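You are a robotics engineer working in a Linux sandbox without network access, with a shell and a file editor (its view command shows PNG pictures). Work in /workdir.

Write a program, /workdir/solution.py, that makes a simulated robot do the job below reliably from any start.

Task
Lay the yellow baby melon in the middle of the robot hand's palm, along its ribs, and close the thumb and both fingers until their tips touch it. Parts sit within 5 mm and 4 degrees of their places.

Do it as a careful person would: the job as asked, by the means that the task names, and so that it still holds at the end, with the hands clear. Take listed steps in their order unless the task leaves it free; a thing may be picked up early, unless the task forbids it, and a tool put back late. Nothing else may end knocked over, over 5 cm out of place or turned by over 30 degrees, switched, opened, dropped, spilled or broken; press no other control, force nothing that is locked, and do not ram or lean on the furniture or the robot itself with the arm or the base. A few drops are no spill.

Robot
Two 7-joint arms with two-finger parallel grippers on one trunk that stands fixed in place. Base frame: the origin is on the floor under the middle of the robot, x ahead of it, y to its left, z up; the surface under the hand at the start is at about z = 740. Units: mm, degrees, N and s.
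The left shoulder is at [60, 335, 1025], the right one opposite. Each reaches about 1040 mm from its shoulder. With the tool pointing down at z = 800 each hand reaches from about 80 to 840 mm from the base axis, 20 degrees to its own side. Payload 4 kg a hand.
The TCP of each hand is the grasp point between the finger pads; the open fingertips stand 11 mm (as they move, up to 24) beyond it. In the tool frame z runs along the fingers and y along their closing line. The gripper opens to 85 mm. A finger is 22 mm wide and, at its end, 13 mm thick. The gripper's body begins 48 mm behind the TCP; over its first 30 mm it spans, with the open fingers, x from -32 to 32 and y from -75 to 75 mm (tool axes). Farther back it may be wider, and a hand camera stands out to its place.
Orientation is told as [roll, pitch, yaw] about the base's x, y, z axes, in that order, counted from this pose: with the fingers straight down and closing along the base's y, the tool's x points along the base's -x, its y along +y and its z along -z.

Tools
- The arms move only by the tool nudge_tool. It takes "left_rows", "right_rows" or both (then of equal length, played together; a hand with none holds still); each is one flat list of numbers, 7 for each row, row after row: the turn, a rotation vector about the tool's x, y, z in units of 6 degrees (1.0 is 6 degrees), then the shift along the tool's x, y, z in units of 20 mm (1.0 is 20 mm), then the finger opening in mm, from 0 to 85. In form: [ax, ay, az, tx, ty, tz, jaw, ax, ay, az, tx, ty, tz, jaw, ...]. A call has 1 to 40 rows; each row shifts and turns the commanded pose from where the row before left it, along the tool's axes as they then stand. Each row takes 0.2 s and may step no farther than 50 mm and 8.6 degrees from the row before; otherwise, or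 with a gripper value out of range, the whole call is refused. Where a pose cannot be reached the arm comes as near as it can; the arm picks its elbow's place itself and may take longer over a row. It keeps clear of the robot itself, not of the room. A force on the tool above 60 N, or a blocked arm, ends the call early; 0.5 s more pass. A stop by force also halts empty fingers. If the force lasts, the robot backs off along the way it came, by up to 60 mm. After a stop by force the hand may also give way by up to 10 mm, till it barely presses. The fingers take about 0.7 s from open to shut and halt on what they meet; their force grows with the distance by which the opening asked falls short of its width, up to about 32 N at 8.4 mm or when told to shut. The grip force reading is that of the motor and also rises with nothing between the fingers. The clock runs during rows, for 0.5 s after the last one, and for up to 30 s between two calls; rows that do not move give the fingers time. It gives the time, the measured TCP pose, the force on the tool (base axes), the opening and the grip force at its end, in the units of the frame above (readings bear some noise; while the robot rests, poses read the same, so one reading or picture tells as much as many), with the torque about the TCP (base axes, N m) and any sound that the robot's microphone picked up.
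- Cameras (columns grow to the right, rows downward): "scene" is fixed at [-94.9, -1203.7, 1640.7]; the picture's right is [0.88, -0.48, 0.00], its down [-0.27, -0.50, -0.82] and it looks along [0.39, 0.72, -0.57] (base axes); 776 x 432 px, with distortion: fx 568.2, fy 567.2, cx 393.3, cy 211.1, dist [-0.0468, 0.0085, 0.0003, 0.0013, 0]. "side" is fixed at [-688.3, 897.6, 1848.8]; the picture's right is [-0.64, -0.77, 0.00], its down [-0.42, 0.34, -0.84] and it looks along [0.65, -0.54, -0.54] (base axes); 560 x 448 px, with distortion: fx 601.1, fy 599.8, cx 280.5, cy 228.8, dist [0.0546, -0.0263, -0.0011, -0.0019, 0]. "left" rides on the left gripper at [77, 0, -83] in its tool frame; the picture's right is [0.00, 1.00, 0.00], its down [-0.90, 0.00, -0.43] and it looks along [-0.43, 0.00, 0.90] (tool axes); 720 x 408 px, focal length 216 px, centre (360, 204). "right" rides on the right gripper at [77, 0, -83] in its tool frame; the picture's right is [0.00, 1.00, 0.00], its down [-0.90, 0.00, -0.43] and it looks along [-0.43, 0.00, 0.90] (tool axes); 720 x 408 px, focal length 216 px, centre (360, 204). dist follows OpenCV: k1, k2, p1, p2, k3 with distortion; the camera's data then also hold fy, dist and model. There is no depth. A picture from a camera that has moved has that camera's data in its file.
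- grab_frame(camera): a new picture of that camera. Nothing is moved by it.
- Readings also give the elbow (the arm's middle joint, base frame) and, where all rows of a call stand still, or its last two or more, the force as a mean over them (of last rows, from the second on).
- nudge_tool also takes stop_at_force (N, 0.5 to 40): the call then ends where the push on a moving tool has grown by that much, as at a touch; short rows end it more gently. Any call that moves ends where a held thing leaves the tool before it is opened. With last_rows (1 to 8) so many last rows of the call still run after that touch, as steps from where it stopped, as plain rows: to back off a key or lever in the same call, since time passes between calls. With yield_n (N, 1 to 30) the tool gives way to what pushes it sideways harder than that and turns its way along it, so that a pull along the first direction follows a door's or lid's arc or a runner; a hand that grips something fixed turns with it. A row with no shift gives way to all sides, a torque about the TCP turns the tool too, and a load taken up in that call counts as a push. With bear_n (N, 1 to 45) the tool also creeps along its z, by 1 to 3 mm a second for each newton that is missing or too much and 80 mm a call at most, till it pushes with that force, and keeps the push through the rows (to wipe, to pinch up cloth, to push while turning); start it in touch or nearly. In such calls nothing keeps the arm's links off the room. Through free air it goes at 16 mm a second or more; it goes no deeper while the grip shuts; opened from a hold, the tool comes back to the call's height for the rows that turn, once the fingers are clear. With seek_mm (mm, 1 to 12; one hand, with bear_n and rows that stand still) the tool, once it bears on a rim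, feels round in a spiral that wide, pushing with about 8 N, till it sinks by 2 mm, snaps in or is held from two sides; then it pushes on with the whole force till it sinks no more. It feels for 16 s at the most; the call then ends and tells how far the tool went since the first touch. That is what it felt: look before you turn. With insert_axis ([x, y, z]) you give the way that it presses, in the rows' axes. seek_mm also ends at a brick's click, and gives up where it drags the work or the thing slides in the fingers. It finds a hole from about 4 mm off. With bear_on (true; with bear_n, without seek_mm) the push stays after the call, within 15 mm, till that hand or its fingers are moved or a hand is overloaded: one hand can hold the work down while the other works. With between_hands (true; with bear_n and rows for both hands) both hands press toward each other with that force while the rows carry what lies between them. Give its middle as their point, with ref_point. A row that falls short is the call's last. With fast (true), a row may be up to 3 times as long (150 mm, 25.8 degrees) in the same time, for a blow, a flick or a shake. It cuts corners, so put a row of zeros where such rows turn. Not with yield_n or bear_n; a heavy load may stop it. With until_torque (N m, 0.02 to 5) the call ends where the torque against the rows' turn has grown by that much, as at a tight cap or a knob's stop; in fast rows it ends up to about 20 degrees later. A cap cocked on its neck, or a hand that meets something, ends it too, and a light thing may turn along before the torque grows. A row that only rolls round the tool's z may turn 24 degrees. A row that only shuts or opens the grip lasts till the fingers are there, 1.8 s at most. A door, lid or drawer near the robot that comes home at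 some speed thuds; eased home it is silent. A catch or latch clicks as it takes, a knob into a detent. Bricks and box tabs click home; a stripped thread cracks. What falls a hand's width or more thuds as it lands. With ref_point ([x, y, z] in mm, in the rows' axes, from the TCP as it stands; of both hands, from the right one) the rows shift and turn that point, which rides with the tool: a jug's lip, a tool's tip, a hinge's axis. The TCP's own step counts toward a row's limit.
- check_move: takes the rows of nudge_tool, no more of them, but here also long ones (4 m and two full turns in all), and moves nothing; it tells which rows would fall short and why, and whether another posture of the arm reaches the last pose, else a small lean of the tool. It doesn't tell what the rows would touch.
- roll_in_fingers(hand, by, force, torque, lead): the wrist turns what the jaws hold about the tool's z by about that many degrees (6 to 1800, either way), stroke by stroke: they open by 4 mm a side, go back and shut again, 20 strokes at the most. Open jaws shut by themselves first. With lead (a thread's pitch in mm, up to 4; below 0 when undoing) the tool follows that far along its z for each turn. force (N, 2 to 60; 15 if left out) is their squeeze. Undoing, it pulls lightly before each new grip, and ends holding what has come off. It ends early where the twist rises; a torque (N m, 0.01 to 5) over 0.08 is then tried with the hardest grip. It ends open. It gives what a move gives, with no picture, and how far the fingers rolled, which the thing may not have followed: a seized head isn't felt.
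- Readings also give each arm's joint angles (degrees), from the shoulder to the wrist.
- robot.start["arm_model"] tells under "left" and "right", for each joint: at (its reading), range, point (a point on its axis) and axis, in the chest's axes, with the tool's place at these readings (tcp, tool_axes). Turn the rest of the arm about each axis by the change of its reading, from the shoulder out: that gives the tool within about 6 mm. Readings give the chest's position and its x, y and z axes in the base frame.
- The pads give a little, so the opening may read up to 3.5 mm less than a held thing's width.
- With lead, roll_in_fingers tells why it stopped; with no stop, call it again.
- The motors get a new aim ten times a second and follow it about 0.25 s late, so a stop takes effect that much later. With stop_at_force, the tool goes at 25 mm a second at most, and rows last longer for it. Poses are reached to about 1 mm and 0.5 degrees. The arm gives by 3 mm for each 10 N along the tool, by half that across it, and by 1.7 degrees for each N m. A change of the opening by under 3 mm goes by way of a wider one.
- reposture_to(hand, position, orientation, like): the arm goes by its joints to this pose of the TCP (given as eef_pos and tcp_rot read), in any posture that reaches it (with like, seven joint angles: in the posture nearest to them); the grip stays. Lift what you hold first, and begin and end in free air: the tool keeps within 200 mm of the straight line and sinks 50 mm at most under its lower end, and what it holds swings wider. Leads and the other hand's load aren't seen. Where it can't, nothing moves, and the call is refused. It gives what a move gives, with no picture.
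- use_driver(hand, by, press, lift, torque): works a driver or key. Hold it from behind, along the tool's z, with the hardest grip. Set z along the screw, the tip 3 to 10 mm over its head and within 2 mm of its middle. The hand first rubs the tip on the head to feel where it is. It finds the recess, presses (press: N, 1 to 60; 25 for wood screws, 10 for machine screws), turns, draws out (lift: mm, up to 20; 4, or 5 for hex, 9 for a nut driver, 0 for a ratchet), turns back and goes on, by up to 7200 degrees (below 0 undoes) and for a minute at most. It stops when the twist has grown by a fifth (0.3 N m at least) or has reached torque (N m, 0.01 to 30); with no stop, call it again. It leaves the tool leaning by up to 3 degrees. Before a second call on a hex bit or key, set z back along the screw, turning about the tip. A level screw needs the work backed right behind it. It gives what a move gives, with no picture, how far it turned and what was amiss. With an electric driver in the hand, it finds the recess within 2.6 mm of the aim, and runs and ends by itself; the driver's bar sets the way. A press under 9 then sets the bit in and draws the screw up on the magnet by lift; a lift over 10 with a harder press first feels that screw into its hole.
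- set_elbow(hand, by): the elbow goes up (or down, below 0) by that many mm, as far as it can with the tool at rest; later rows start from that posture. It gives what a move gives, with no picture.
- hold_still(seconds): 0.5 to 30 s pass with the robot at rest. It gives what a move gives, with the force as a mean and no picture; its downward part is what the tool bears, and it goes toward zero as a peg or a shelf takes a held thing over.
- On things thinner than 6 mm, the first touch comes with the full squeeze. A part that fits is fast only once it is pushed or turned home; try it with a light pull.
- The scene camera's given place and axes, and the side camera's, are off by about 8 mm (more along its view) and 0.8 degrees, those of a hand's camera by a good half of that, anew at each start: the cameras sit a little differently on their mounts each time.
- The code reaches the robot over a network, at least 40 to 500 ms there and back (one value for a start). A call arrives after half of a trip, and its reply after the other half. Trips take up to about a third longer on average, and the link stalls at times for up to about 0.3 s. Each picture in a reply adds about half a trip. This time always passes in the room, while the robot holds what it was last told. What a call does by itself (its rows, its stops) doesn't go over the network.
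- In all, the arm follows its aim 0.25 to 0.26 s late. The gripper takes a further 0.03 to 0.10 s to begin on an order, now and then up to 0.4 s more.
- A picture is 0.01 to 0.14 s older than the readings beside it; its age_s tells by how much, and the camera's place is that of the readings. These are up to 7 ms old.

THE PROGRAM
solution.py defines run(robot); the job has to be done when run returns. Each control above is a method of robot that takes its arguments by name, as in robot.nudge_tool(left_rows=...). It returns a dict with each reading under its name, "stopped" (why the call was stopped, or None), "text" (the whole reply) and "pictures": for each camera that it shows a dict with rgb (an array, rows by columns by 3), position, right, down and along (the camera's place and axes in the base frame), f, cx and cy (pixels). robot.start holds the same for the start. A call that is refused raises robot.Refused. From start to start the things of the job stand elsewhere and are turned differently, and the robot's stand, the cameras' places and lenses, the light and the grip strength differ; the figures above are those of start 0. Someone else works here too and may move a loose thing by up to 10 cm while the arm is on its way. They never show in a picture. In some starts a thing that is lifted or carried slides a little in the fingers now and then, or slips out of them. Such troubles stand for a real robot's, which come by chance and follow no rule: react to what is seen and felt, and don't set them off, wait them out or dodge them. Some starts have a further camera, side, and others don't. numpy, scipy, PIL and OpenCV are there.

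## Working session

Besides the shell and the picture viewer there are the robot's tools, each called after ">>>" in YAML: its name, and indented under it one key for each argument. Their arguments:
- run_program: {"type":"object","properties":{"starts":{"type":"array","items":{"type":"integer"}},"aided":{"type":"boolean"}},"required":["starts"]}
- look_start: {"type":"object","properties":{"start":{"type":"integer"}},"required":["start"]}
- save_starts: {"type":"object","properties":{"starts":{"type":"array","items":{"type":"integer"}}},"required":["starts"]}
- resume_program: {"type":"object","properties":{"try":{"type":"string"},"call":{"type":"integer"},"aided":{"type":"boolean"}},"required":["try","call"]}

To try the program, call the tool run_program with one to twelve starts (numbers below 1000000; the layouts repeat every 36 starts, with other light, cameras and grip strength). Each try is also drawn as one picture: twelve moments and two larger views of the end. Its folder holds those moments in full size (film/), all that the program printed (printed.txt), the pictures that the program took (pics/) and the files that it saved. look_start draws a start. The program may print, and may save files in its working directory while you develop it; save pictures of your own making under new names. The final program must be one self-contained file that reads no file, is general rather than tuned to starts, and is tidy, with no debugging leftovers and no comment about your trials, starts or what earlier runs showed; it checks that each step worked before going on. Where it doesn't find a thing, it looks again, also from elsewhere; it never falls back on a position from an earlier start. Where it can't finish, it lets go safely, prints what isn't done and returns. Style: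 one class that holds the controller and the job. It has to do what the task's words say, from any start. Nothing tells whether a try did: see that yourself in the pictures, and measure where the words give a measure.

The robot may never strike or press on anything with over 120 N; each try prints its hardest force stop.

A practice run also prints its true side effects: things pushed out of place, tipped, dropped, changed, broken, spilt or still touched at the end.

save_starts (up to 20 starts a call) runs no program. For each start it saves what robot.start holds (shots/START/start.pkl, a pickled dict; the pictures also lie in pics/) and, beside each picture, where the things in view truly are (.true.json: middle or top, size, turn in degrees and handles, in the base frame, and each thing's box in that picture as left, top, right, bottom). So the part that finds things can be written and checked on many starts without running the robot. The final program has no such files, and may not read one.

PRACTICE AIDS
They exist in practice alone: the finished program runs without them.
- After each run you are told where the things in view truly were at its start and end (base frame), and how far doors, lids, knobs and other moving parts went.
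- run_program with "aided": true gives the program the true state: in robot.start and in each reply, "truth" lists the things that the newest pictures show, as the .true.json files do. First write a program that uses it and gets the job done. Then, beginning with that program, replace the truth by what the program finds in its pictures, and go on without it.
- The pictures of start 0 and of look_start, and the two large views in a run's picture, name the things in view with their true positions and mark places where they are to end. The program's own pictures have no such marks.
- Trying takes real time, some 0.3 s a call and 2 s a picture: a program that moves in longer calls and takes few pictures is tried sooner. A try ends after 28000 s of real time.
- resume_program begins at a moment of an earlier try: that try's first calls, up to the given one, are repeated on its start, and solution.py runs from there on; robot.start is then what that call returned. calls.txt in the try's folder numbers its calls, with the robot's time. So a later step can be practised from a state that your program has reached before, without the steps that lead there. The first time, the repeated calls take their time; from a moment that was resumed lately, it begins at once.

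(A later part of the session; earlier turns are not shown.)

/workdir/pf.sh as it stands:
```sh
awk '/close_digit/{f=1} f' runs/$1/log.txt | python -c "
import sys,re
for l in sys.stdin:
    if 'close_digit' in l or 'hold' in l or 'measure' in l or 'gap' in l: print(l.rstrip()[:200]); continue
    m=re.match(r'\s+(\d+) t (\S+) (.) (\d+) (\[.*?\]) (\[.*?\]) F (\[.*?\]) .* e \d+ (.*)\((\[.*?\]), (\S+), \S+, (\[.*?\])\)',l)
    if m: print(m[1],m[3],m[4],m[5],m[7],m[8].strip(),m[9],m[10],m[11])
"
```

>>> run_program:
  starts: [49,43,41,37,39,45,46,47,48,50,52,53]
  aided: true

```text
start 49: the program ran to its end; ended at 92 s after 41 calls; force stops 0; side effects: none; picture: runs/013_start49/film.png
truly, at the start (base frame, mm): baby melon middle [381.0, -76.0, 767.0], turned -179.0 degrees; robot thumb middle [370.0, -140.0, 826.0], turned to -0.0 degrees (shut 0.0, open 96.0); melon rest middle [340.0, 30.0, 744.0], turned -90.0 degrees; leaflet middle [636.0, -401.0, 873.0], turned -94.0 degrees; robot back finger middle [388.0, -300.0, 826.0], turned to -0.0 degrees (shut 0.0, open 96.0); robot front finger middle [353.0, -300.0, 826.0], turned to -0.0 degrees (shut 0.0, open 96.0)
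truly, at the end (base frame, mm): baby melon middle [381.0, -76.0, 767.0], turned -180.0 degrees; robot front finger middle [353.0, -300.0, 826.0], turned to -0.0 degrees (shut 0.0, open 96.0); robot back finger middle [388.0, -300.0, 826.0], turned to -0.0 degrees (shut 0.0, open 96.0); leaflet middle [636.0, -401.0, 873.0], turned -94.0 degrees; robot thumb middle [370.0, -140.0, 826.0], turned to -0.0 degrees (shut 0.0, open 96.0)
truly, parts that move: robot thumb turns from 0 (shut) to 96 (open) degrees: -0 at the start, -0 to -0 on the way, -0 at the end; robot back finger turns from 0 (shut) to 96 (open) degrees: -0 at the start, -0 to -0 on the way, -0 at the end; robot front finger turns from 0 (shut) to 96 (open) degrees: -0 at the start, -0 to -0 on the way, -0 at the end
Stopped: there is no free way to the palm. Not done: lay the melon in the palm, close the thumb, close the front finger, close the back finger.
t 92.2 calls 41 pics 8

start 43: the program ran to its end; ended at 219 s after 110 calls; force stops 0; side effects: none; picture: runs/013_start43/film.png
truly, at the start (base frame, mm): baby melon middle [251.0, 206.0, 767.0], turned 78.0 degrees; robot back finger middle [387.0, -150.0, 826.0], turned to -0.0 degrees (shut 0.0, open 96.0); robot front finger middle [352.0, -150.0, 826.0], turned to -0.0 degrees (shut 0.0, open 96.0); leaflet middle [647.0, -315.0, 873.0], turned -88.0 degrees; robot thumb middle [370.0, 10.0, 826.0], turned to -0.0 degrees (shut 0.0, open 96.0); melon rest middle [340.0, 180.0, 744.0], turned -90.0 degrees
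truly, at the end (base frame, mm): baby melon middle [371.0, -69.0, 851.0], turned 1.0 degrees; leaflet middle [647.0, -315.0, 873.0], turned -88.0 degrees; robot front finger middle [352.0, -111.0, 851.0], turned to 81.1 degrees (shut 0.0, open 96.0); robot back finger middle [387.0, -111.0, 851.0], turned to 81.3 degrees (shut 0.0, open 96.0)
truly, parts that move: robot back finger turns from 0 (shut) to 96 (open) degrees: -0 at the start, -0 to 81.3 on the way, 81.3 at the end; robot front finger turns from 0 (shut) to 96 (open) degrees: -0 at the start, -0 to 81.1 on the way, 81.1 at the end; robot thumb turns from 0 (shut) to 96 (open) degrees: -0 at the start, -0 to 80.8 on the way, 80.4 at the end
The melon lies in the palm, and the thumb and both fingers touch it.
t 218.6 calls 110 pics 14

start 41: the program ran to its end; ended at 221 s after 116 calls; force stops 0; side effects: none; picture: runs/013_start41/film.png
truly, at the start (base frame, mm): baby melon middle [274.0, 30.0, 767.0], turned -131.0 degrees; robot back finger middle [387.0, -250.0, 826.0], turned to -0.0 degrees (shut 0.0, open 96.0); robot front finger middle [352.0, -250.0, 826.0], turned to -0.0 degrees (shut 0.0, open 96.0); robot thumb middle [370.0, -90.0, 826.0], turned to -0.0 degrees (shut 0.0, open 96.0); leaflet middle [712.0, -428.0, 873.0], turned -107.0 degrees; melon rest middle [340.0, 80.0, 744.0], turned -90.0 degrees
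truly, at the end (base frame, mm): baby melon middle [369.0, -169.0, 851.0], turned 180.0 degrees; robot front finger middle [352.0, -211.0, 851.0], turned to 81.6 degrees (shut 0.0, open 96.0); robot back finger middle [387.0, -210.0, 851.0], turned to 82.1 degrees (shut 0.0, open 96.0); robot thumb middle [370.0, -128.0, 851.0], turned to 79.7 degrees (shut 0.0, open 96.0)
truly, parts that move: robot back finger turns from 0 (shut) to 96 (open) degrees: -0 at the start, -0 to 82.1 on the way, 82.1 at the end; robot front finger turns from 0 (shut) to 96 (open) degrees: -0 at the start, -0 to 81.6 on the way, 81.6 at the end; robot thumb turns from 0 (shut) to 96 (open) degrees: -0 at the start, -0 to 80.8 on the way, 79.7 at the end
The melon lies in the palm, and the thumb and both fingers touch it.
t 221.3 calls 116 pics 14

start 37: the program ran to its end; ended at 227 s after 114 calls; force stops 0; side effects: none; picture: runs/013_start37/film.png
truly, at the start (base frame, mm): baby melon middle [485.0, 103.0, 767.0], turned -32.0 degrees; robot back finger middle [387.0, -150.0, 826.0], turned to -0.0 degrees (shut 0.0, open 96.0); robot front finger middle [352.0, -150.0, 826.0], turned to -0.0 degrees (shut 0.0, open 96.0); robot thumb middle [370.0, 10.0, 826.0], turned to -0.0 degrees (shut 0.0, open 96.0); melon rest middle [340.0, 180.0, 744.0], turned -90.0 degrees
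truly, at the end (base frame, mm): baby melon middle [369.0, -71.0, 851.0], turned 0.0 degrees; robot front finger middle [352.0, -112.0, 851.0], turned to 80.2 degrees (shut 0.0, open 96.0); robot back finger middle [387.0, -111.0, 851.0], turned to 80.8 degrees (shut 0.0, open 96.0)
truly, parts that move: robot back finger turns from 0 (shut) to 96 (open) degrees: -0 at the start, -0 to 80.8 on the way, 80.8 at the end; robot front finger turns from 0 (shut) to 96 (open) degrees: -0 at the start, -0 to 80.2 on the way, 80.2 at the end; robot thumb turns from 0 (shut) to 96 (open) degrees: -0 at the start, -0 to 81.5 on the way, 81.1 at the end
The melon lies in the palm, and the thumb and both fingers touch it.
t 226.5 calls 114 pics 14

start 39: the program ran to its end; ended at 656 s after 333 calls; force stops 0; side effects: none; picture: runs/013_start39/film.png
truly, at the start (base frame, mm): baby melon middle [439.0, 185.0, 767.0], turned 69.0 degrees; robot back finger middle [387.0, -200.0, 826.0], turned to -0.0 degrees (shut 0.0, open 96.0); robot thumb middle [370.0, -40.0, 826.0], turned to -0.0 degrees (shut 0.0, open 96.0); robot front finger middle [352.0, -200.0, 826.0], turned to -0.0 degrees (shut 0.0, open 96.0); leaflet middle [650.0, -273.0, 873.0], turned -70.0 degrees; melon rest middle [340.0, 130.0, 744.0], turned -90.0 degrees
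truly, at the end (base frame, mm): baby melon middle [369.0, -121.0, 851.0], turned -180.0 degrees; robot front finger middle [352.0, -200.0, 826.0], turned to -0.0 degrees (shut 0.0, open 96.0); robot back finger middle [387.0, -200.0, 826.0], turned to -0.0 degrees (shut 0.0, open 96.0)
truly, parts that move: robot back finger turns from 0 (shut) to 96 (open) degrees: -0 at the start, -0 to -0 on the way, -0 at the end; robot thumb turns from 0 (shut) to 96 (open) degrees: -0 at the start, -0 to -0 on the way, -0 at the end; robot front finger turns from 0 (shut) to 96 (open) degrees: -0 at the start, -0 to -0 on the way, -0 at the end
Stopped: not every tip stays on the melon. Not done: close the front finger, close the back finger.
t 655.8 calls 333 pics 23

start 45: the program ran to its end; ended at 343 s after 161 calls; force stops 0; side effects: none; picture: runs/013_start45/film.png
truly, at the start (base frame, mm): baby melon middle [556.0, 148.0, 767.0], turned 44.0 degrees; robot front finger middle [452.0, -150.0, 826.0], turned to -0.0 degrees (shut 0.0, open 96.0); robot back finger middle [487.0, -150.0, 826.0], turned to -0.0 degrees (shut 0.0, open 96.0); robot thumb middle [470.0, 10.0, 826.0], turned to -0.0 degrees (shut 0.0, open 96.0); melon rest middle [440.0, 180.0, 744.0], turned -90.0 degrees
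truly, at the end (base frame, mm): baby melon middle [470.0, -71.0, 850.0], turned -1.0 degrees
truly, parts that move: robot front finger turns from 0 (shut) to 96 (open) degrees: -0 at the start, -0 to 80.2 on the way, 80.2 at the end; robot back finger turns from 0 (shut) to 96 (open) degrees: -0 at the start, -0 to 80.1 on the way, 80.1 at the end; robot thumb turns from 0 (shut) to 96 (open) degrees: -0 at the start, -0 to 81.8 on the way, 81.2 at the end
The melon lies in the palm, and the thumb and both fingers touch it.
t 342.7 calls 161 pics 26

start 46: the program ran to its end; ended at 309 s after 137 calls; force stops 0; side effects: none; picture: runs/013_start46/film.png
truly, at the start (base frame, mm): baby melon middle [584.0, 88.0, 767.0], turned -9.0 degrees; robot back finger middle [487.0, -150.0, 826.0], turned to -0.0 degrees (shut 0.0, open 96.0); robot front finger middle [452.0, -150.0, 826.0], turned to -0.0 degrees (shut 0.0, open 96.0); robot thumb middle [470.0, 10.0, 826.0], turned to -0.0 degrees (shut 0.0, open 96.0); melon rest middle [440.0, 180.0, 744.0], turned -90.0 degrees; leaflet middle [776.0, -337.0, 873.0], turned -97.0 degrees
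truly, at the end (base frame, mm): baby melon middle [472.0, -69.0, 851.0], turned 180.0 degrees
truly, parts that move: robot back finger turns from 0 (shut) to 96 (open) degrees: -0 at the start, -0 to 81.2 on the way, 81.2 at the end; robot front finger turns from 0 (shut) to 96 (open) degrees: -0 at the start, -0 to 82 on the way, 82 at the end; robot thumb turns from 0 (shut) to 96 (open) degrees: -0 at the start, -0 to 80.7 on the way, 79.9 at the end
The melon lies in the palm, and the thumb and both fingers touch it.
t 308.9 calls 137 pics 21

start 47: the program ran to its end; ended at 259 s after 136 calls; force stops 0; side effects: none; picture: runs/013_start47/film.png
truly, at the start (base frame, mm): baby melon middle [514.0, 126.0, 767.0], turned 65.0 degrees; robot back finger middle [437.0, -150.0, 826.0], turned to -0.0 degrees (shut 0.0, open 96.0); robot front finger middle [402.0, -150.0, 826.0], turned to -0.0 degrees (shut 0.0, open 96.0); robot thumb middle [420.0, 10.0, 826.0], turned to -0.0 degrees (shut 0.0, open 96.0); melon rest middle [390.0, 180.0, 744.0], turned -90.0 degrees
truly, at the end (base frame, mm): baby melon middle [419.0, -70.0, 851.0], turned 1.0 degrees; robot front finger middle [402.0, -111.0, 851.0], turned to 80.6 degrees (shut 0.0, open 96.0)
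truly, parts that move: robot back finger turns from 0 (shut) to 96 (open) degrees: -0 at the start, -0 to 81.2 on the way, 81.2 at the end; robot front finger turns from 0 (shut) to 96 (open) degrees: -0 at the start, -0 to 80.6 on the way, 80.6 at the end; robot thumb turns from 0 (shut) to 96 (open) degrees: -0 at the start, -0 to 81.2 on the way, 80.9 at the end
The melon lies in the palm, and the thumb and both fingers touch it.
t 258.6 calls 136 pics 22

start 48: the program ran to its end; ended at 288 s after 145 calls; force stops 0; side effects: none; picture: runs/013_start48/film.png
truly, at the start (base frame, mm): baby melon middle [489.0, 31.0, 767.0], turned -162.0 degrees; robot back finger middle [387.0, -200.0, 826.0], turned to -0.0 degrees (shut 0.0, open 96.0); robot front finger middle [352.0, -200.0, 826.0], turned to -0.0 degrees (shut 0.0, open 96.0); robot thumb middle [370.0, -40.0, 826.0], turned to -0.0 degrees (shut 0.0, open 96.0); leaflet middle [598.0, -474.0, 873.0], turned -93.0 degrees; melon rest middle [340.0, 130.0, 744.0], turned -90.0 degrees
truly, at the end (base frame, mm): baby melon middle [371.0, -121.0, 850.0], turned 0.0 degrees; leaflet middle [598.0, -474.0, 873.0], turned -93.0 degrees; robot front finger middle [352.0, -161.0, 851.0], turned to 80.4 degrees (shut 0.0, open 96.0); robot back finger middle [387.0, -162.0, 851.0], turned to 80.4 degrees (shut 0.0, open 96.0)
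truly, parts that move: robot back finger turns from 0 (shut) to 96 (open) degrees: -0 at the start, -0 to 80.4 on the way, 80.4 at the end; robot front finger turns from 0 (shut) to 96 (open) degrees: -0 at the start, -0 to 80.5 on the way, 80.4 at the end; robot thumb turns from 0 (shut) to 96 (open) degrees: -0 at the start, -0 to 81.6 on the way, 81 at the end
The melon lies in the palm, and the thumb and both fingers touch it.
t 287.5 calls 145 pics 22

start 50: the program ran to its end; ended at 222 s after 111 calls; force stops 0; side effects: none; picture: runs/013_start50/film.png
truly, at the start (base frame, mm): baby melon middle [447.0, 115.0, 767.0], turned 165.0 degrees; robot back finger middle [388.0, -200.0, 826.0], turned to -0.0 degrees (shut 0.0, open 96.0); robot front finger middle [353.0, -200.0, 826.0], turned to -0.0 degrees (shut 0.0, open 96.0); robot thumb middle [370.0, -40.0, 826.0], turned to -0.0 degrees (shut 0.0, open 96.0); melon rest middle [340.0, 130.0, 744.0], turned -90.0 degrees; leaflet middle [741.0, -369.0, 873.0], turned -94.0 degrees
truly, at the end (base frame, mm): baby melon middle [369.0, -121.0, 851.0], turned 180.0 degrees; robot front finger middle [353.0, -161.0, 851.0], turned to 80.1 degrees (shut 0.0, open 96.0); robot back finger middle [388.0, -161.0, 851.0], turned to 80.3 degrees (shut 0.0, open 96.0)
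truly, parts that move: robot back finger turns from 0 (shut) to 96 (open) degrees: -0 at the start, -0 to 80.3 on the way, 80.3 at the end; robot front finger turns from 0 (shut) to 96 (open) degrees: -0 at the start, -0 to 80.1 on the way, 80.1 at the end; robot thumb turns from 0 (shut) to 96 (open) degrees: -0 at the start, -0 to 81.7 on the way, 81.4 at the end
The melon lies in the palm, and the thumb and both fingers touch it.
t 222.3 calls 111 pics 14

start 52: the program ran to its end; ended at 216 s after 113 calls; force stops 0; side effects: none; picture: runs/013_start52/film.png
truly, at the start (base frame, mm): baby melon middle [455.0, 34.0, 767.0], turned -65.0 degrees; robot back finger middle [387.0, -250.0, 826.0], turned to -0.0 degrees (shut 0.0, open 96.0); robot front finger middle [352.0, -250.0, 826.0], turned to -0.0 degrees (shut 0.0, open 96.0); leaflet middle [603.0, -345.0, 873.0], turned -81.0 degrees; robot thumb middle [370.0, -90.0, 826.0], turned to -0.0 degrees (shut 0.0, open 96.0); melon rest middle [340.0, 80.0, 744.0], turned -90.0 degrees
truly, at the end (base frame, mm): baby melon middle [369.0, -170.0, 851.0], turned -180.0 degrees; robot front finger middle [352.0, -211.0, 851.0], turned to 80.7 degrees (shut 0.0, open 96.0); robot back finger middle [387.0, -211.0, 851.0], turned to 80.9 degrees (shut 0.0, open 96.0); leaflet middle [603.0, -345.0, 873.0], turned -81.0 degrees; robot thumb middle [370.0, -129.0, 851.0], turned to 80.7 degrees (shut 0.0, open 96.0)
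truly, parts that move: robot back finger turns from 0 (shut) to 96 (open) degrees: -0 at the start, -0 to 80.9 on the way, 80.9 at the end; robot front finger turns from 0 (shut) to 96 (open) degrees: -0 at the start, -0 to 80.7 on the way, 80.7 at the end; robot thumb turns from 0 (shut) to 96 (open) degrees: -0 at the start, -0 to 81.1 on the way, 80.7 at the end
The melon lies in the palm, and the thumb and both fingers touch it.
t 216.3 calls 113 pics 14

start 53: the program ran to its end; ended at 223 s after 112 calls; force stops 0; side effects: none; picture: runs/013_start53/film.png
truly, at the start (base frame, mm): baby melon middle [487.0, 218.0, 767.0], turned -29.0 degrees; robot front finger middle [402.0, -200.0, 826.0], turned to -0.0 degrees (shut 0.0, open 96.0); robot back finger middle [437.0, -200.0, 826.0], turned to -0.0 degrees (shut 0.0, open 96.0); robot thumb middle [420.0, -40.0, 826.0], turned to -0.0 degrees (shut 0.0, open 96.0); melon rest middle [361.0, 122.0, 744.0], turned -63.0 degrees; leaflet middle [633.0, -382.0, 873.0], turned -97.0 degrees
truly, at the end (base frame, mm): baby melon middle [419.0, -121.0, 851.0], turned 0.0 degrees; robot front finger middle [402.0, -161.0, 851.0], turned to 80.6 degrees (shut 0.0, open 96.0); leaflet middle [633.0, -382.0, 873.0], turned -97.0 degrees; robot back finger middle [437.0, -161.0, 851.0], turned to 80.8 degrees (shut 0.0, open 96.0)
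truly, parts that move: robot front finger turns from 0 (shut) to 96 (open) degrees: -0 at the start, -0 to 80.6 on the way, 80.6 at the end; robot back finger turns from 0 (shut) to 96 (open) degrees: -0 at the start, -0 to 80.8 on the way, 80.8 at the end; robot thumb turns from 0 (shut) to 96 (open) degrees: -0 at the start, -0 to 81.5 on the way, 81.2 at the end
The melon lies in the palm, and the thumb and both fingers touch it.
t 222.8 calls 112 pics 14
```

```bash
cd /workdir; cut -c1-300 runs/013_start39/log.txt | grep -v "check every" | awk '/close_digit front/{f=1} f' | head -24; grep -n "fit_rig" runs/013_start39/log.txt; bash pf.sh 013_start53
```

```text
close_digit front finger
     76 t 158.8 r 7 [390.7, -3.9, 950.6] [-0.1, 0.3, -0.5] F [0.1, 0.2, -0.7] o 0.1 j [25, 29, -29, 90, 15, 65, 122] e 1394   ([369.0, -121.0, 851.0], -180.0, 1, [-0.0, -0.0, -0.0])
     77 t 159.7 r 1 [389.2, -4.1, 952.1] [0.0, 0.3, -0.5] F [-0.2, 0.2, 0.7] o 0.1 j [25, 29, -29, 90, 15, 65, 122] e 1394   ([369.0, -121.0, 851.0], -180.0, 1, [-0.0, -0.0, -0.0])
     78 t 164.7 r 21 [386.0, -72.4, 913.9] [-0.2, -0.2, -0.5] F [1.0, 0.7, 0.0] o 0.1 j [17, 26, -30, 103, 16, 55, 126] e 1402   ([369.0, -121.0, 851.0], -180.0, 1, [-0.0, -0.0, -0.0])
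     79 t 166.5 r 5 [386.5, -73.7, 913.5] [-0.3, -0.2, -0.5] F [0.7, -0.4, -0.2] o 0.1 j [17, 26, -29, 103, 16, 55, 126] e 1406   ([369.0, -121.0, 851.0], -180.0, 1, [-0.0, -0.0, -0.0])
     80 t 168.2 r 5 [386.0, -74.4, 913.5] [-0.2, -0.2, -0.5] F [0.7, -0.3, -0.1] o 0.1 j [17, 26, -30, 103, 16, 55, 126] e 1402   ([369.0, -121.0, 851.0], -180.0, 1, [-0.0, -0.0, -0.0])
     81 t 170.0 r 5 [386.8, -76.0, 913.9] [-0.2, -0.2, -0.5] F [0.5, 0.2, -0.2] o 0.1 j [17, 26, -30, 104, 16, 55, 126] e 1402   ([369.0, -121.0, 851.0], -180.0, 1, [-0.0, -0.0, -0.0])
     82 t 171.7 r 5 [386.3, -77.0, 913.8] [-0.2, -0.2, -0.5] F [-0.5, 0.2, -0.3] o 0.1 j [17, 26, -30, 104, 16, 54, 126] e 1404   ([369.0, -121.0, 851.0], -180.0, 1, [-0.0, -0.0, -0.0])
     83 t 173.4 r 5 [386.3, -79.4, 913.4] [-0.2, -0.2, -0.5] F [-0.2, 0.1, -0.1] o 0.1 j [16, 26, -30, 104, 16, 54, 127] e 1403   ([369.0, -121.0, 851.0], -180.0, 1, [-0.0, -0.0, -0.0])
     84 t 175.2 r 5 [385.5, -80.7, 913.3] [-0.2, -0.2, -0.5] F [-0.5, 0.0, -0.3] o 0.1 j [16, 26, -30, 104, 16, 54, 127] e 1405   ([369.0, -121.0, 851.0], -180.0, 1, [-0.0, -0.0, -0.0])
     85 t 176.9 r 5 [386.0, -82.4, 913.1] [-0.2, -0.2, -0.5] F [-0.2, -0.4, 0.7] o 0.1 j [16, 26, -30, 104, 16, 54, 127] e 1406   ([369.0, -121.0, 851.0], -180.0, 1, [-0.0, -0.0, -0.0])
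     86 t 178.6 r 5 [385.3, -84.1, 913.5] [-0.2, -0.2, -0.5] F [0.8, 0.6, 0.0] o 0.1 j [16, 25, -30, 105, 16, 54, 127] e 1404   ([369.0, -121.0, 851.0], -180.0, 1, [-0.0, -0.0, -0.0])
     87 t 180.4 r 5 [385.7, -85.7, 913.3] [-0.2, -0.2, -0.5] F [-0.3, 0.2, 0.7] o 0.1 j [16, 25, -30, 105, 16, 54, 128] e 1408   ([369.0, -121.0, 851.0], -180.0, 1, [-0.0, -0.0, -0.0])
     88 t 182.1 r 5 [386.3, -87.0, 913.2] [-0.2, -0.2, -0.5] F [0.3, 0.3, -0.2] o 0.1 j [15, 25, -30, 105, 16, 54, 128] e 1408   ([369.0, -121.0, 851.0], -180.0, 1, [-0.0, -0.0, -0.0])
     89 t 183.8 r 5 [386.6, -88.3, 913.2] [-0.2, -0.2, -0.5] F [0.3, 0.0, -0.1] o 0.1 j [15, 25, -30, 105, 16, 54, 128] e 1405   ([369.0, -121.0, 851.0], -180.0, 1, [-0.0, -0.0, -0.0])
     90 t 185.6 r 5 [386.3, -89.0, 912.3] [-0.2, -0.2, -0.5] F [0.2, -0.2, -0.4] o 0.1 j [15, 25, -30, 105, 16, 54, 128] e 1405   ([369.0, -121.0, 851.0], -180.0, 1, [-0.0, -0.0, -0.0])
     91 t 187.3 r 5 [386.3, -91.2, 912.2] [-0.2, -0.2, -0.5] F [-0.3, -0.1, -1.0] o 0.1 j [15, 25, -30, 105, 16, 54, 128] e 1407   ([369.0, -121.0, 851.0], -180.0, 1, [-0.0, -0.0, -0.0])
     92 t 189.0 r 5 [386.7, -92.7, 912.2] [-0.2, -0.2, -0.5] F [-0.5, 0.4, 0.4] o 0.1 j [14, 25, -30, 106, 16, 54, 128] e 1409   ([369.0, -121.0, 851.0], -180.0, 1, [-0.0, -0.0, -0.0])
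     93 t 190.8 r 5 [386.2, -93.4, 912.2] [-0.2, -0.2, -0.5] F [-0.2, 0.4, -0.6] o 0.1 j [14, 25, -30, 106, 15, 54, 128] e 1407   ([369.0, -121.0, 851.0], -180.0, 1, [-0.0, -0.0, -0.0])
     94 t 192.5 r 5 [386.9, -95.6, 910.7] [-0.3, -0.2, -0.5] F [-0.3, -0.2, -0.4] o 0.1 j [14, 25, -30, 106, 16, 53, 129] e 1408   ([369.0, -121.0, 851.0], -180.0, 1, [-0.0, -0.0, -0.0])
     95 t 194.2 r 5 [386.1, -96.8, 910.7] [-0.2, -0.2, -0.5] F [-0.8, -0.4, -0.2] o 0.1 j [14, 25, -30, 106, 16, 53, 129] e 1407   ([369.0, -121.0, 851.0], -180.0, 1, [-0.0, -0.0, -0.0])
     96 t 195.9 r 5 [386.6, -98.2, 909.5] [-0.3, -0.2, -0.5] F [0.1, 0.3, -0.5] o 0.1 j [14, 25, -30, 106, 16, 53, 129] e 1407   ([369.0, -121.0, 851.0], -180.0, 1, [-0.0, -0.0, -0.0])
     97 t 198.1 r 7 [386.0, -83.4, 940.4] [-0.3, -0.2, -0.5] F [0.1, 0.6, 0.5] o 0.1 j [15, 23, -31, 102, 14, 59, 129] e 1412   ([369.0, -121.0, 851.0], -180.0, 1, [-0.0, -0.0, -0.0])
close_digit back finger
15:fit_rig -> (array([ 370.1, -121.5,  741. , -180.5]), array([-0.3, -0.1, -0.2,  0.8, -0.6, 14. ]), np.float64(0.96))
close_digit thumb
49 l 4 [378.4, -119.1, 995.4] [-0.6, 0.1, 0.6]  [419.0, -119.0, 851.0] 0.0 [-0.0, -0.0, -0.0]
51 l 22 [417.7, 53.8, 883.2] [0.3, -0.1, 0.3]  [419.0, -119.0, 851.0] 0.0 [-0.0, -0.0, -0.0]
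52 l 1 [418.2, 52.9, 883.3] [0.4, -0.3, 0.1]  [419.0, -119.0, 851.0] 0.0 [-0.0, -0.0, -0.0]
53 l 38 [420.4, -69.7, 915.8] [1.1, 0.8, 1.0]  [419.0, -119.0, 851.0] 0.0 [70.7, -0.0, -0.0]
54 l 5 [419.8, -70.4, 915.5] [1.5, 0.9, 1.4]  [419.0, -119.0, 851.0] 0.0 [71.2, -0.0, -0.0]
55 l 5 [419.7, -73.2, 915.5] [-0.4, 0.7, 0.1]  [419.0, -119.0, 851.0] 0.0 [73.4, -0.0, -0.0]
56 l 5 [419.3, -73.9, 915.2] [1.0, 1.0, 2.0]  [419.0, -119.0, 851.0] 0.0 [73.9, -0.0, -0.0]
57 l 5 [418.2, -76.2, 915.2] [-1.1, -0.3, -1.0]  [419.0, -119.0, 851.0] 0.0 [75.5, -0.0, -0.0]
58 l 5 [418.5, -77.4, 915.6] [2.0, 0.8, 0.4]  [419.0, -119.0, 851.0] 0.0 [76.0, -0.0, -0.0]
59 l 5 [418.8, -78.7, 915.4] [0.8, 1.4, 1.1]  [419.0, -119.0, 851.0] 0.0 [76.8, -0.0, -0.0]
60 l 5 [419.0, -80.8, 915.3] [0.0, -0.7, 2.9]  [419.0, -119.0, 851.0] 0.0 [77.8, -0.0, -0.0]
61 l 5 [418.5, -83.0, 915.3] [1.1, -0.3, 0.3]  [419.0, -119.0, 851.0] 0.0 [79.2, -0.0, -0.0]
62 l 5 [419.0, -83.8, 915.6] [0.2, 0.3, 1.3]  [419.0, -119.0, 851.0] 0.0 [79.3, -0.0, -0.0]
63 l 5 [419.0, -85.3, 914.8] [-0.9, 1.6, 1.5]  [419.0, -119.0, 851.0] 0.0 [80.3, -0.0, -0.0]
64 l 5 [419.2, -86.0, 914.6] [-1.9, 2.5, 2.0]  [419.0, -120.0, 851.0] 0.0 [80.8, -0.0, -0.0]
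     hold [-1.7, 1.9, 1.7] [0.4, -0.2, 0.2]
66 l 5 [419.4, -86.8, 914.4] [-1.7, 4.1, 2.4]  [419.0, -121.0, 851.0] 0.0 [81.4, -0.0, -0.0]
     hold [-0.8, 2.0, 0.8] [0.2, 0.8, -0.3]
68 l 7 [419.2, -73.7, 938.9] [0.5, -0.7, -0.5]  [419.0, -121.0, 851.0] 0.0 [81.5, -0.0, -0.0]
close_digit front finger
70 l 19 [341.9, 474.3, 1101.3] [0.7, -1.9, 0.1]  [419.0, -121.0, 851.0] 0.0 [81.5, -0.0, -0.0]
71 r 4 [339.8, -474.0, 1100.3] [-1.1, 0.1, 0.9]  [419.0, -121.0, 851.0] 0.0 [81.5, -0.0, -0.0]
73 r 11 [401.8, -291.6, 884.8] [0.2, 0.0, -0.3]  [419.0, -121.0, 851.0] 0.0 [81.5, -0.0, -0.0]
74 r 1 [401.5, -292.7, 883.8] [0.7, 0.0, 0.1]  [419.0, -121.0, 851.0] 0.0 [81.5, -0.0, -0.0]
75 r 38 [401.1, -165.9, 910.4] [-0.2, 0.2, -0.6]  [419.0, -121.0, 851.0] 0.0 [81.5, 76.8, -0.0]
76 r 5 [400.7, -164.8, 910.3] [-0.7, -0.5, 1.4]  [419.0, -121.0, 851.0] 0.0 [81.5, 77.5, -0.0]
77 r 5 [401.0, -163.4, 910.8] [-0.2, -0.7, 0.7]  [419.0, -121.0, 851.0] 0.0 [81.5, 78.3, -0.0]
78 r 5 [401.6, -161.4, 910.9] [0.4, 0.2, 0.4]  [419.0, -121.0, 851.0] 0.0 [81.5, 79.3, -0.0]
79 r 5 [401.6, -160.3, 911.0] [-0.5, 0.2, 0.5]  [419.0, -121.0, 851.0] 0.0 [81.5, 80.0, -0.0]
80 r 5 [401.5, -159.1, 911.1] [0.9, -2.2, 0.6]  [419.0, -121.0, 851.0] 0.0 [81.5, 80.4, -0.0]
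     hold [-0.4, 0.2, -0.1] [1.2, -1.6, 0.4]
82 r 5 [401.5, -158.4, 911.2] [0.4, -1.9, 0.0]  [419.0, -121.0, 851.0] 0.0 [81.4, 80.6, -0.0]
     hold [0.3, -0.2, -0.5] [0.9, -3.1, 1.3]
84 r 7 [402.0, -171.8, 935.8] [-0.7, -0.9, 0.6]  [419.0, -121.0, 851.0] 0.0 [81.3, 80.6, -0.0]
close_digit back finger
86 r 7 [435.8, -292.8, 885.5] [-0.2, 0.2, 0.7]  [419.0, -121.0, 851.0] 0.0 [81.3, 80.6, -0.0]
87 r 1 [435.7, -291.0, 883.4] [0.0, -0.2, 0.6]  [419.0, -121.0, 851.0] 0.0 [81.3, 80.6, -0.0]
88 r 38 [437.1, -168.3, 912.2] [-1.4, 0.5, 0.0]  [419.0, -121.0, 851.0] 0.0 [81.3, 80.6, 73.5]
89 r 5 [437.0, -167.4, 912.5] [-0.9, 0.3, 1.0]  [419.0, -121.0, 851.0] 0.0 [81.3, 80.6, 74.4]
90 r 5 [437.3, -166.6, 912.4] [-1.0, 0.2, 0.4]  [419.0, -121.0, 851.0] 0.0 [81.3, 80.6, 74.7]
91 r 5 [437.5, -165.2, 912.8] [0.4, -0.2, 0.1]  [419.0, -121.0, 851.0] 0.0 [81.3, 80.6, 75.5]
92 r 5 [437.7, -162.9, 912.1] [-1.1, 0.4, 1.3]  [419.0, -121.0, 851.0] 0.0 [81.3, 80.6, 77.5]
93 r 5 [437.6, -161.4, 912.0] [0.1, 0.3, 0.8]  [419.0, -121.0, 851.0] 0.0 [81.3, 80.6, 78.4]
94 r 5 [438.3, -160.6, 912.4] [0.0, -1.0, 0.8]  [419.0, -121.0, 851.0] 0.0 [81.3, 80.6, 78.7]
95 r 5 [438.2, -157.8, 911.7] [0.0, 0.1, 1.3]  [419.0, -121.0, 851.0] 0.0 [81.3, 80.6, 80.7]
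96 r 5 [438.1, -157.4, 911.6] [0.1, -3.0, 0.5]  [419.0, -121.0, 851.0] 0.0 [81.2, 80.6, 80.8]
     hold [-0.6, -0.1, 0.3] [0.1, -2.4, 0.0]
98 r 7 [436.5, -171.1, 936.0] [0.2, -0.5, 0.8]  [419.0, -121.0, 851.0] 0.0 [81.2, 80.6, 80.8]
100 r 13 [341.3, -473.2, 1099.6] [-0.2, -0.4, 0.1]  [419.0, -121.0, 851.0] 0.0 [81.2, 80.6, 80.8]
101 l 4 [342.2, 474.2, 1101.3] [-0.1, -0.4, -0.4]  [419.0, -121.0, 851.0] 0.0 [81.2, 80.6, 80.8]
103 l 19 [425.9, -78.2, 996.2] [0.1, -0.1, 0.1]  [419.0, -121.0, 851.0] 0.0 [81.2, 80.6, 80.8]
106 l 14 [381.4, -71.1, 986.5] [0.0, -0.1, 0.1]  [419.0, -121.0, 851.0] 0.0 [81.2, 80.6, 80.8]
109 l 14 [378.3, -117.9, 996.8] [0.4, 0.5, 0.1]  [419.0, -121.0, 851.0] 0.0 [81.2, 80.6, 80.8]
measure_melon -> (True, (array([ 418.9, -119.4,  849.6]), -0.0, 0.0), array([  0.4,  -0.1, 108.7]), [81.5, 81.5, 82.0])
gap -> 0.0
gap -> 0.9
gap -> 0.3
112 l 26 [338.6, 475.2, 1100.3] [0.0, -0.3, 0.0]  [419.0, -121.0, 851.0] 0.0 [81.2, 80.6, 80.8]
```

```bash
cd /workdir; cut -c1-250 runs/013_start49/log.txt | sed -n 38,50p; for s in 45 46 47 48; do echo == $s;  grep -E "^pick|^lay|left the tool|measure_melon|still|stopped|REFUSED|short|gap" runs/013_start$s/log.txt | cut -c1-290; done
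```

```text
     30 t 64.5 r 4 [380.3, -75.6, 770.4] [0.0, 44.8, 0.9] F [-0.1, -0.1, 0.3] o 53.0 j [2, 76, -53, 71, 24, 89, 130] e 1131   ([381.0, -76.0, 767.0], -179.0, 2, [-0.0, -0.0, -0.0])
     31 t 67.3 r 10 [434.0, -74.9, 822.7] [-0.4, 45.2, 0.1] F [0.2, -0.2, -1.3] o 53.0 j [5, 75, -54, 56, 22, 102, 133] e 1139   ([435.0, -75.0, 819.0], -180.0, 1, [-0.0, -0.0, -0.0])
pick -> True
lay
withdraw
     check every row is in reach
     33 t 69.2 r 5 [442.7, -76.0, 839.1] [0.3, 45.2, 1.0] F [-0.5, -0.7, -0.9] o 53.0 j [5, 74, -54, 53, 22, 105, 134] e 1142   ([443.0, -76.0, 835.0], -180.0, 2, [-0.0, -0.0, -0.0])
     34 t 70.0 r 1 [444.7, -75.6, 833.6] [-0.2, 44.9, 0.6] F [0.0, 0.0, -1.3] o 53.0 j [6, 75, -54, 53, 22, 104, 134] e 1141   ([445.0, -75.0, 830.0], -180.0, 2, [-0.0, -0.0, -0.0])
     35 t 73.8 r 16 [379.4, -77.1, 792.9] [0.3, 45.2, 0.5] F [-0.2, 0.3, -2.1] o 53.0 j [1, 74, -56, 71, 23, 90, 128] e 1143   ([380.0, -77.0, 789.0], 180.0, 2, [-0.0, -0.0, -0.0])
     36 t 74.6 r 1 [381.4, -75.6, 793.0] [-0.3, 44.9, 0.6] F [-0.3, -0.7, -1.5] o 53.0 j [2, 74, -55, 71, 24, 91, 128] e 1144   ([382.0, -76.0, 789.0], -180.0, 1, [-0.0, -0.0, -0.0])
     37 t 80.4 r 34 [380.6, -75.6, 771.0] [-0.3, 44.9, 0.6] F [0.4, -0.9, 0.2] o 53.0 j [2, 76, -54, 70, 25, 89, 129] e 1133 stopped in row 26 (right hand): the force on the tool change  ([382.0, -76.0, 767.0], -180.0, 1, [-0.0, -0.0, -0.0])
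     38 t 82.0 r 4 [380.6, -75.6, 771.0] [-0.3, 44.9, 0.6] F [0.0, 0.6, 0.4] o 72.3 j [2, 76, -54, 70, 25, 89, 129] e 1133   ([381.0, -76.0, 767.0], -180.0, 1, [-0.0, -0.0, -0.0])
     39 t 84.5 r 9 [444.2, -76.4, 833.8] [0.6, 45.0, 1.0] F [-0.1, -0.2, 0.1] o 72.3 j [5, 75, -55, 53, 23, 104, 133] e 1141   ([381.0, -76.0, 767.0], -180.0, 1, [-0.0, -0.0, -0.0])
== 45
measure_melon -> (True, (array([556.3, 149.8, 765.2]), -136.1, 0.0), array([ 85.9, 218.8,  24.9]), [0.0, 0.0, 0.0])
pick
still_there -> False
pick -> False
measure_melon -> (True, (array([582.8, 105.2, 765.5]), -132.5, 0.0), array([112.6, 174.3,  25.1]), [0.0, 0.0, 0.0])
pick
still_there -> True
still_there -> True
pick -> True
lay
     61 t 130.1 l 34 [471.2, -67.8, 856.8] [0.0, 0.0, 180.0] F [-0.1, 0.6, 0.1] o 53.7 j [39, 46, -9, 74, 8, 61, -49] e 1319 stopped in row 28 (left hand): the force on the tool changed  ([468.0, -68.0, 851.0], 0.0, 179, [-0.0, -0.0, -0.0])
lay -> True
measure_melon -> (True, (array([467.6, -71. , 849.3]), 1.4, 0.0), array([ -2. ,  -2.4, 108.9]), [0.0, 0.0, 0.0])
pick
still_there -> True
still_there -> True
pick -> True
lay
     87 t 181.5 l 32 [469.6, -69.6, 853.1] [0.0, -0.3, 179.8] F [0.3, 0.1, 0.5] o 53.5 j [40, 46, -8, 74, 6, 61, -48] e 1318 stopped in row 27 (left hand): the force on the tool changed  ([470.0, -70.0, 851.0], -2.0, 171, [-0.0, -0.0, -0.0])
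lay -> True
measure_melon -> (True, (array([470.6, -70.3, 849.5]), 178.7, 0.0), array([  1.1,  -1.6, 109.2]), [0.0, 0.0, 0.0])
measure_melon -> (True, (array([470.5, -69.4, 849. ]), -1.6, 0.0), array([  1. ,  -0.8, 108.6]), [81.0, 81.5, 81.5])
gap -> 1.1
gap -> 0.8
gap -> 0.2
== 46
measure_melon -> (True, (array([583.1,  88.4, 767.6]), 171.3, 0.0), array([113.7, 158.9,  26.5]), [0.0, 0.0, 0.0])
pick
still_there -> False
pick -> False
measure_melon -> (True, (array([492.2,  68.2, 767.3]), -15.2, 0.0), array([ 22.9, 138.3,  26.2]), [0.0, 0.0, 0.0])
pick
still_there -> True
still_there -> True
pick -> True
lay
     61 t 141.9 l 33 [452.9, -69.7, 858.4] [0.0, -24.4, -0.1] F [-0.1, -0.3, -0.2] o 53.5 j [33, 44, -38, 96, 63, 53, 77] e 1332 stopped in row 25 (left hand): the force on the tool changed  ([472.0, -70.0, 851.0], -180.0, 2, [-0.0, -0.0, -0.0])
lay -> True
measure_melon -> (True, (array([470.4, -68.9, 850.9]), -0.3, 0.0), array([  1.6,   1.1, 109.8]), [0.0, 0.0, 0.0])
measure_melon -> (True, (array([470.8, -68.8, 850.7]), -1.2, 0.0), array([  1.9,   1.3, 109.6]), [79.5, 83.0, 82.0])
gap -> 0.5
gap -> -0.2
gap -> 0.1
== 47
measure_melon -> (True, (array([515.2, 125.7, 766.6]), 64.8, 0.0), array([ 93.5, 196.2,  25.5]), [0.0, 0.0, 0.0])
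pick
still_there -> True
still_there -> False
pick -> False
measure_melon -> (True, (array([590. , 200.3, 766.3]), -148.5, 0.0), array([168.1, 271.1,  25.3]), [0.0, 0.0, 0.0])
pick
still_there -> True
still_there -> True
pick -> True
lay
     63 t 117.5 l 32 [418.9, -70.8, 856.6] [0.0, 0.0, 180.0] F [0.7, -1.1, 0.3] o 53.3 j [34, 44, -25, 82, 20, 58, -64] e 1327 stopped in row 28 (left hand): the force on the tool changed  ([419.0, -71.0, 851.0], 1.0, 72, [-0.0, -0.0, -0.0])
lay -> True
measure_melon -> (True, (array([420.7, -70.6, 850.6]), -179.9, 0.0), array([ -0.2,  -0.4, 109.6]), [0.0, 0.0, 0.0])
measure_melon -> (True, (array([421. , -70.7, 851. ]), 178.9, 0.0), array([  0.1,  -0.4, 110. ]), [81.5, 82.0, 82.5])
gap -> -0.7
gap -> -0.7
gap -> -1.5
== 48
measure_melon -> (True, (array([488.3,  30.2, 766.5]), -162.9, 0.0), array([118.7, 151.2,  25.4]), [0.0, 0.0, 0.0])
pick
still_there -> True
still_there -> True
pick -> True
lay
     33 t 74.1 l 18 [368.4, -125.4, 895.4] [0.4, 0.6, 179.9] F [-0.5, 0.4, 0.0] o 0.0 j [46, 41, -18, 78, 14, 63, -66] e 1342 stopped in row 18 (left hand): the held thing left the tool;  ([470.0, -114.0, 781.0], 28.0, 107, [-0.0, -0.0, -0.0])
lay -> False
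measure_melon -> (True, (array([ 550.5, -112.9,  766.5]), 13.5, 0.0), array([180.7,   8. ,  25.5]), [0.0, 0.0, 0.0])
pick
still_there -> True
still_there -> True
pick -> True
lay
     67 t 131.4 l 32 [369.5, -121.6, 855.9] [0.1, -0.1, -179.9] F [-0.3, 0.0, 1.1] o 52.8 j [46, 44, -17, 80, 14, 58, -66] e 1330 stopped in row 27 (left hand): the force on the tool changed  ([371.0, -122.0, 850.0], 0.0, 165, [-0.0, -0.0, -0.0])
lay -> True
measure_melon -> (True, (array([ 370.8, -122.5,  850.7]), 0.2, 0.0), array([  1. ,  -1.3, 109.6]), [0.0, 0.0, 0.0])
measure_melon -> (True, (array([ 371.1, -121.7,  850.3]), 179.9, 0.0), array([  1.2,  -0.6, 109.3]), [81.5, 81.5, 82.0])
gap -> -0.1
gap -> 0.3
gap -> -0.5
```

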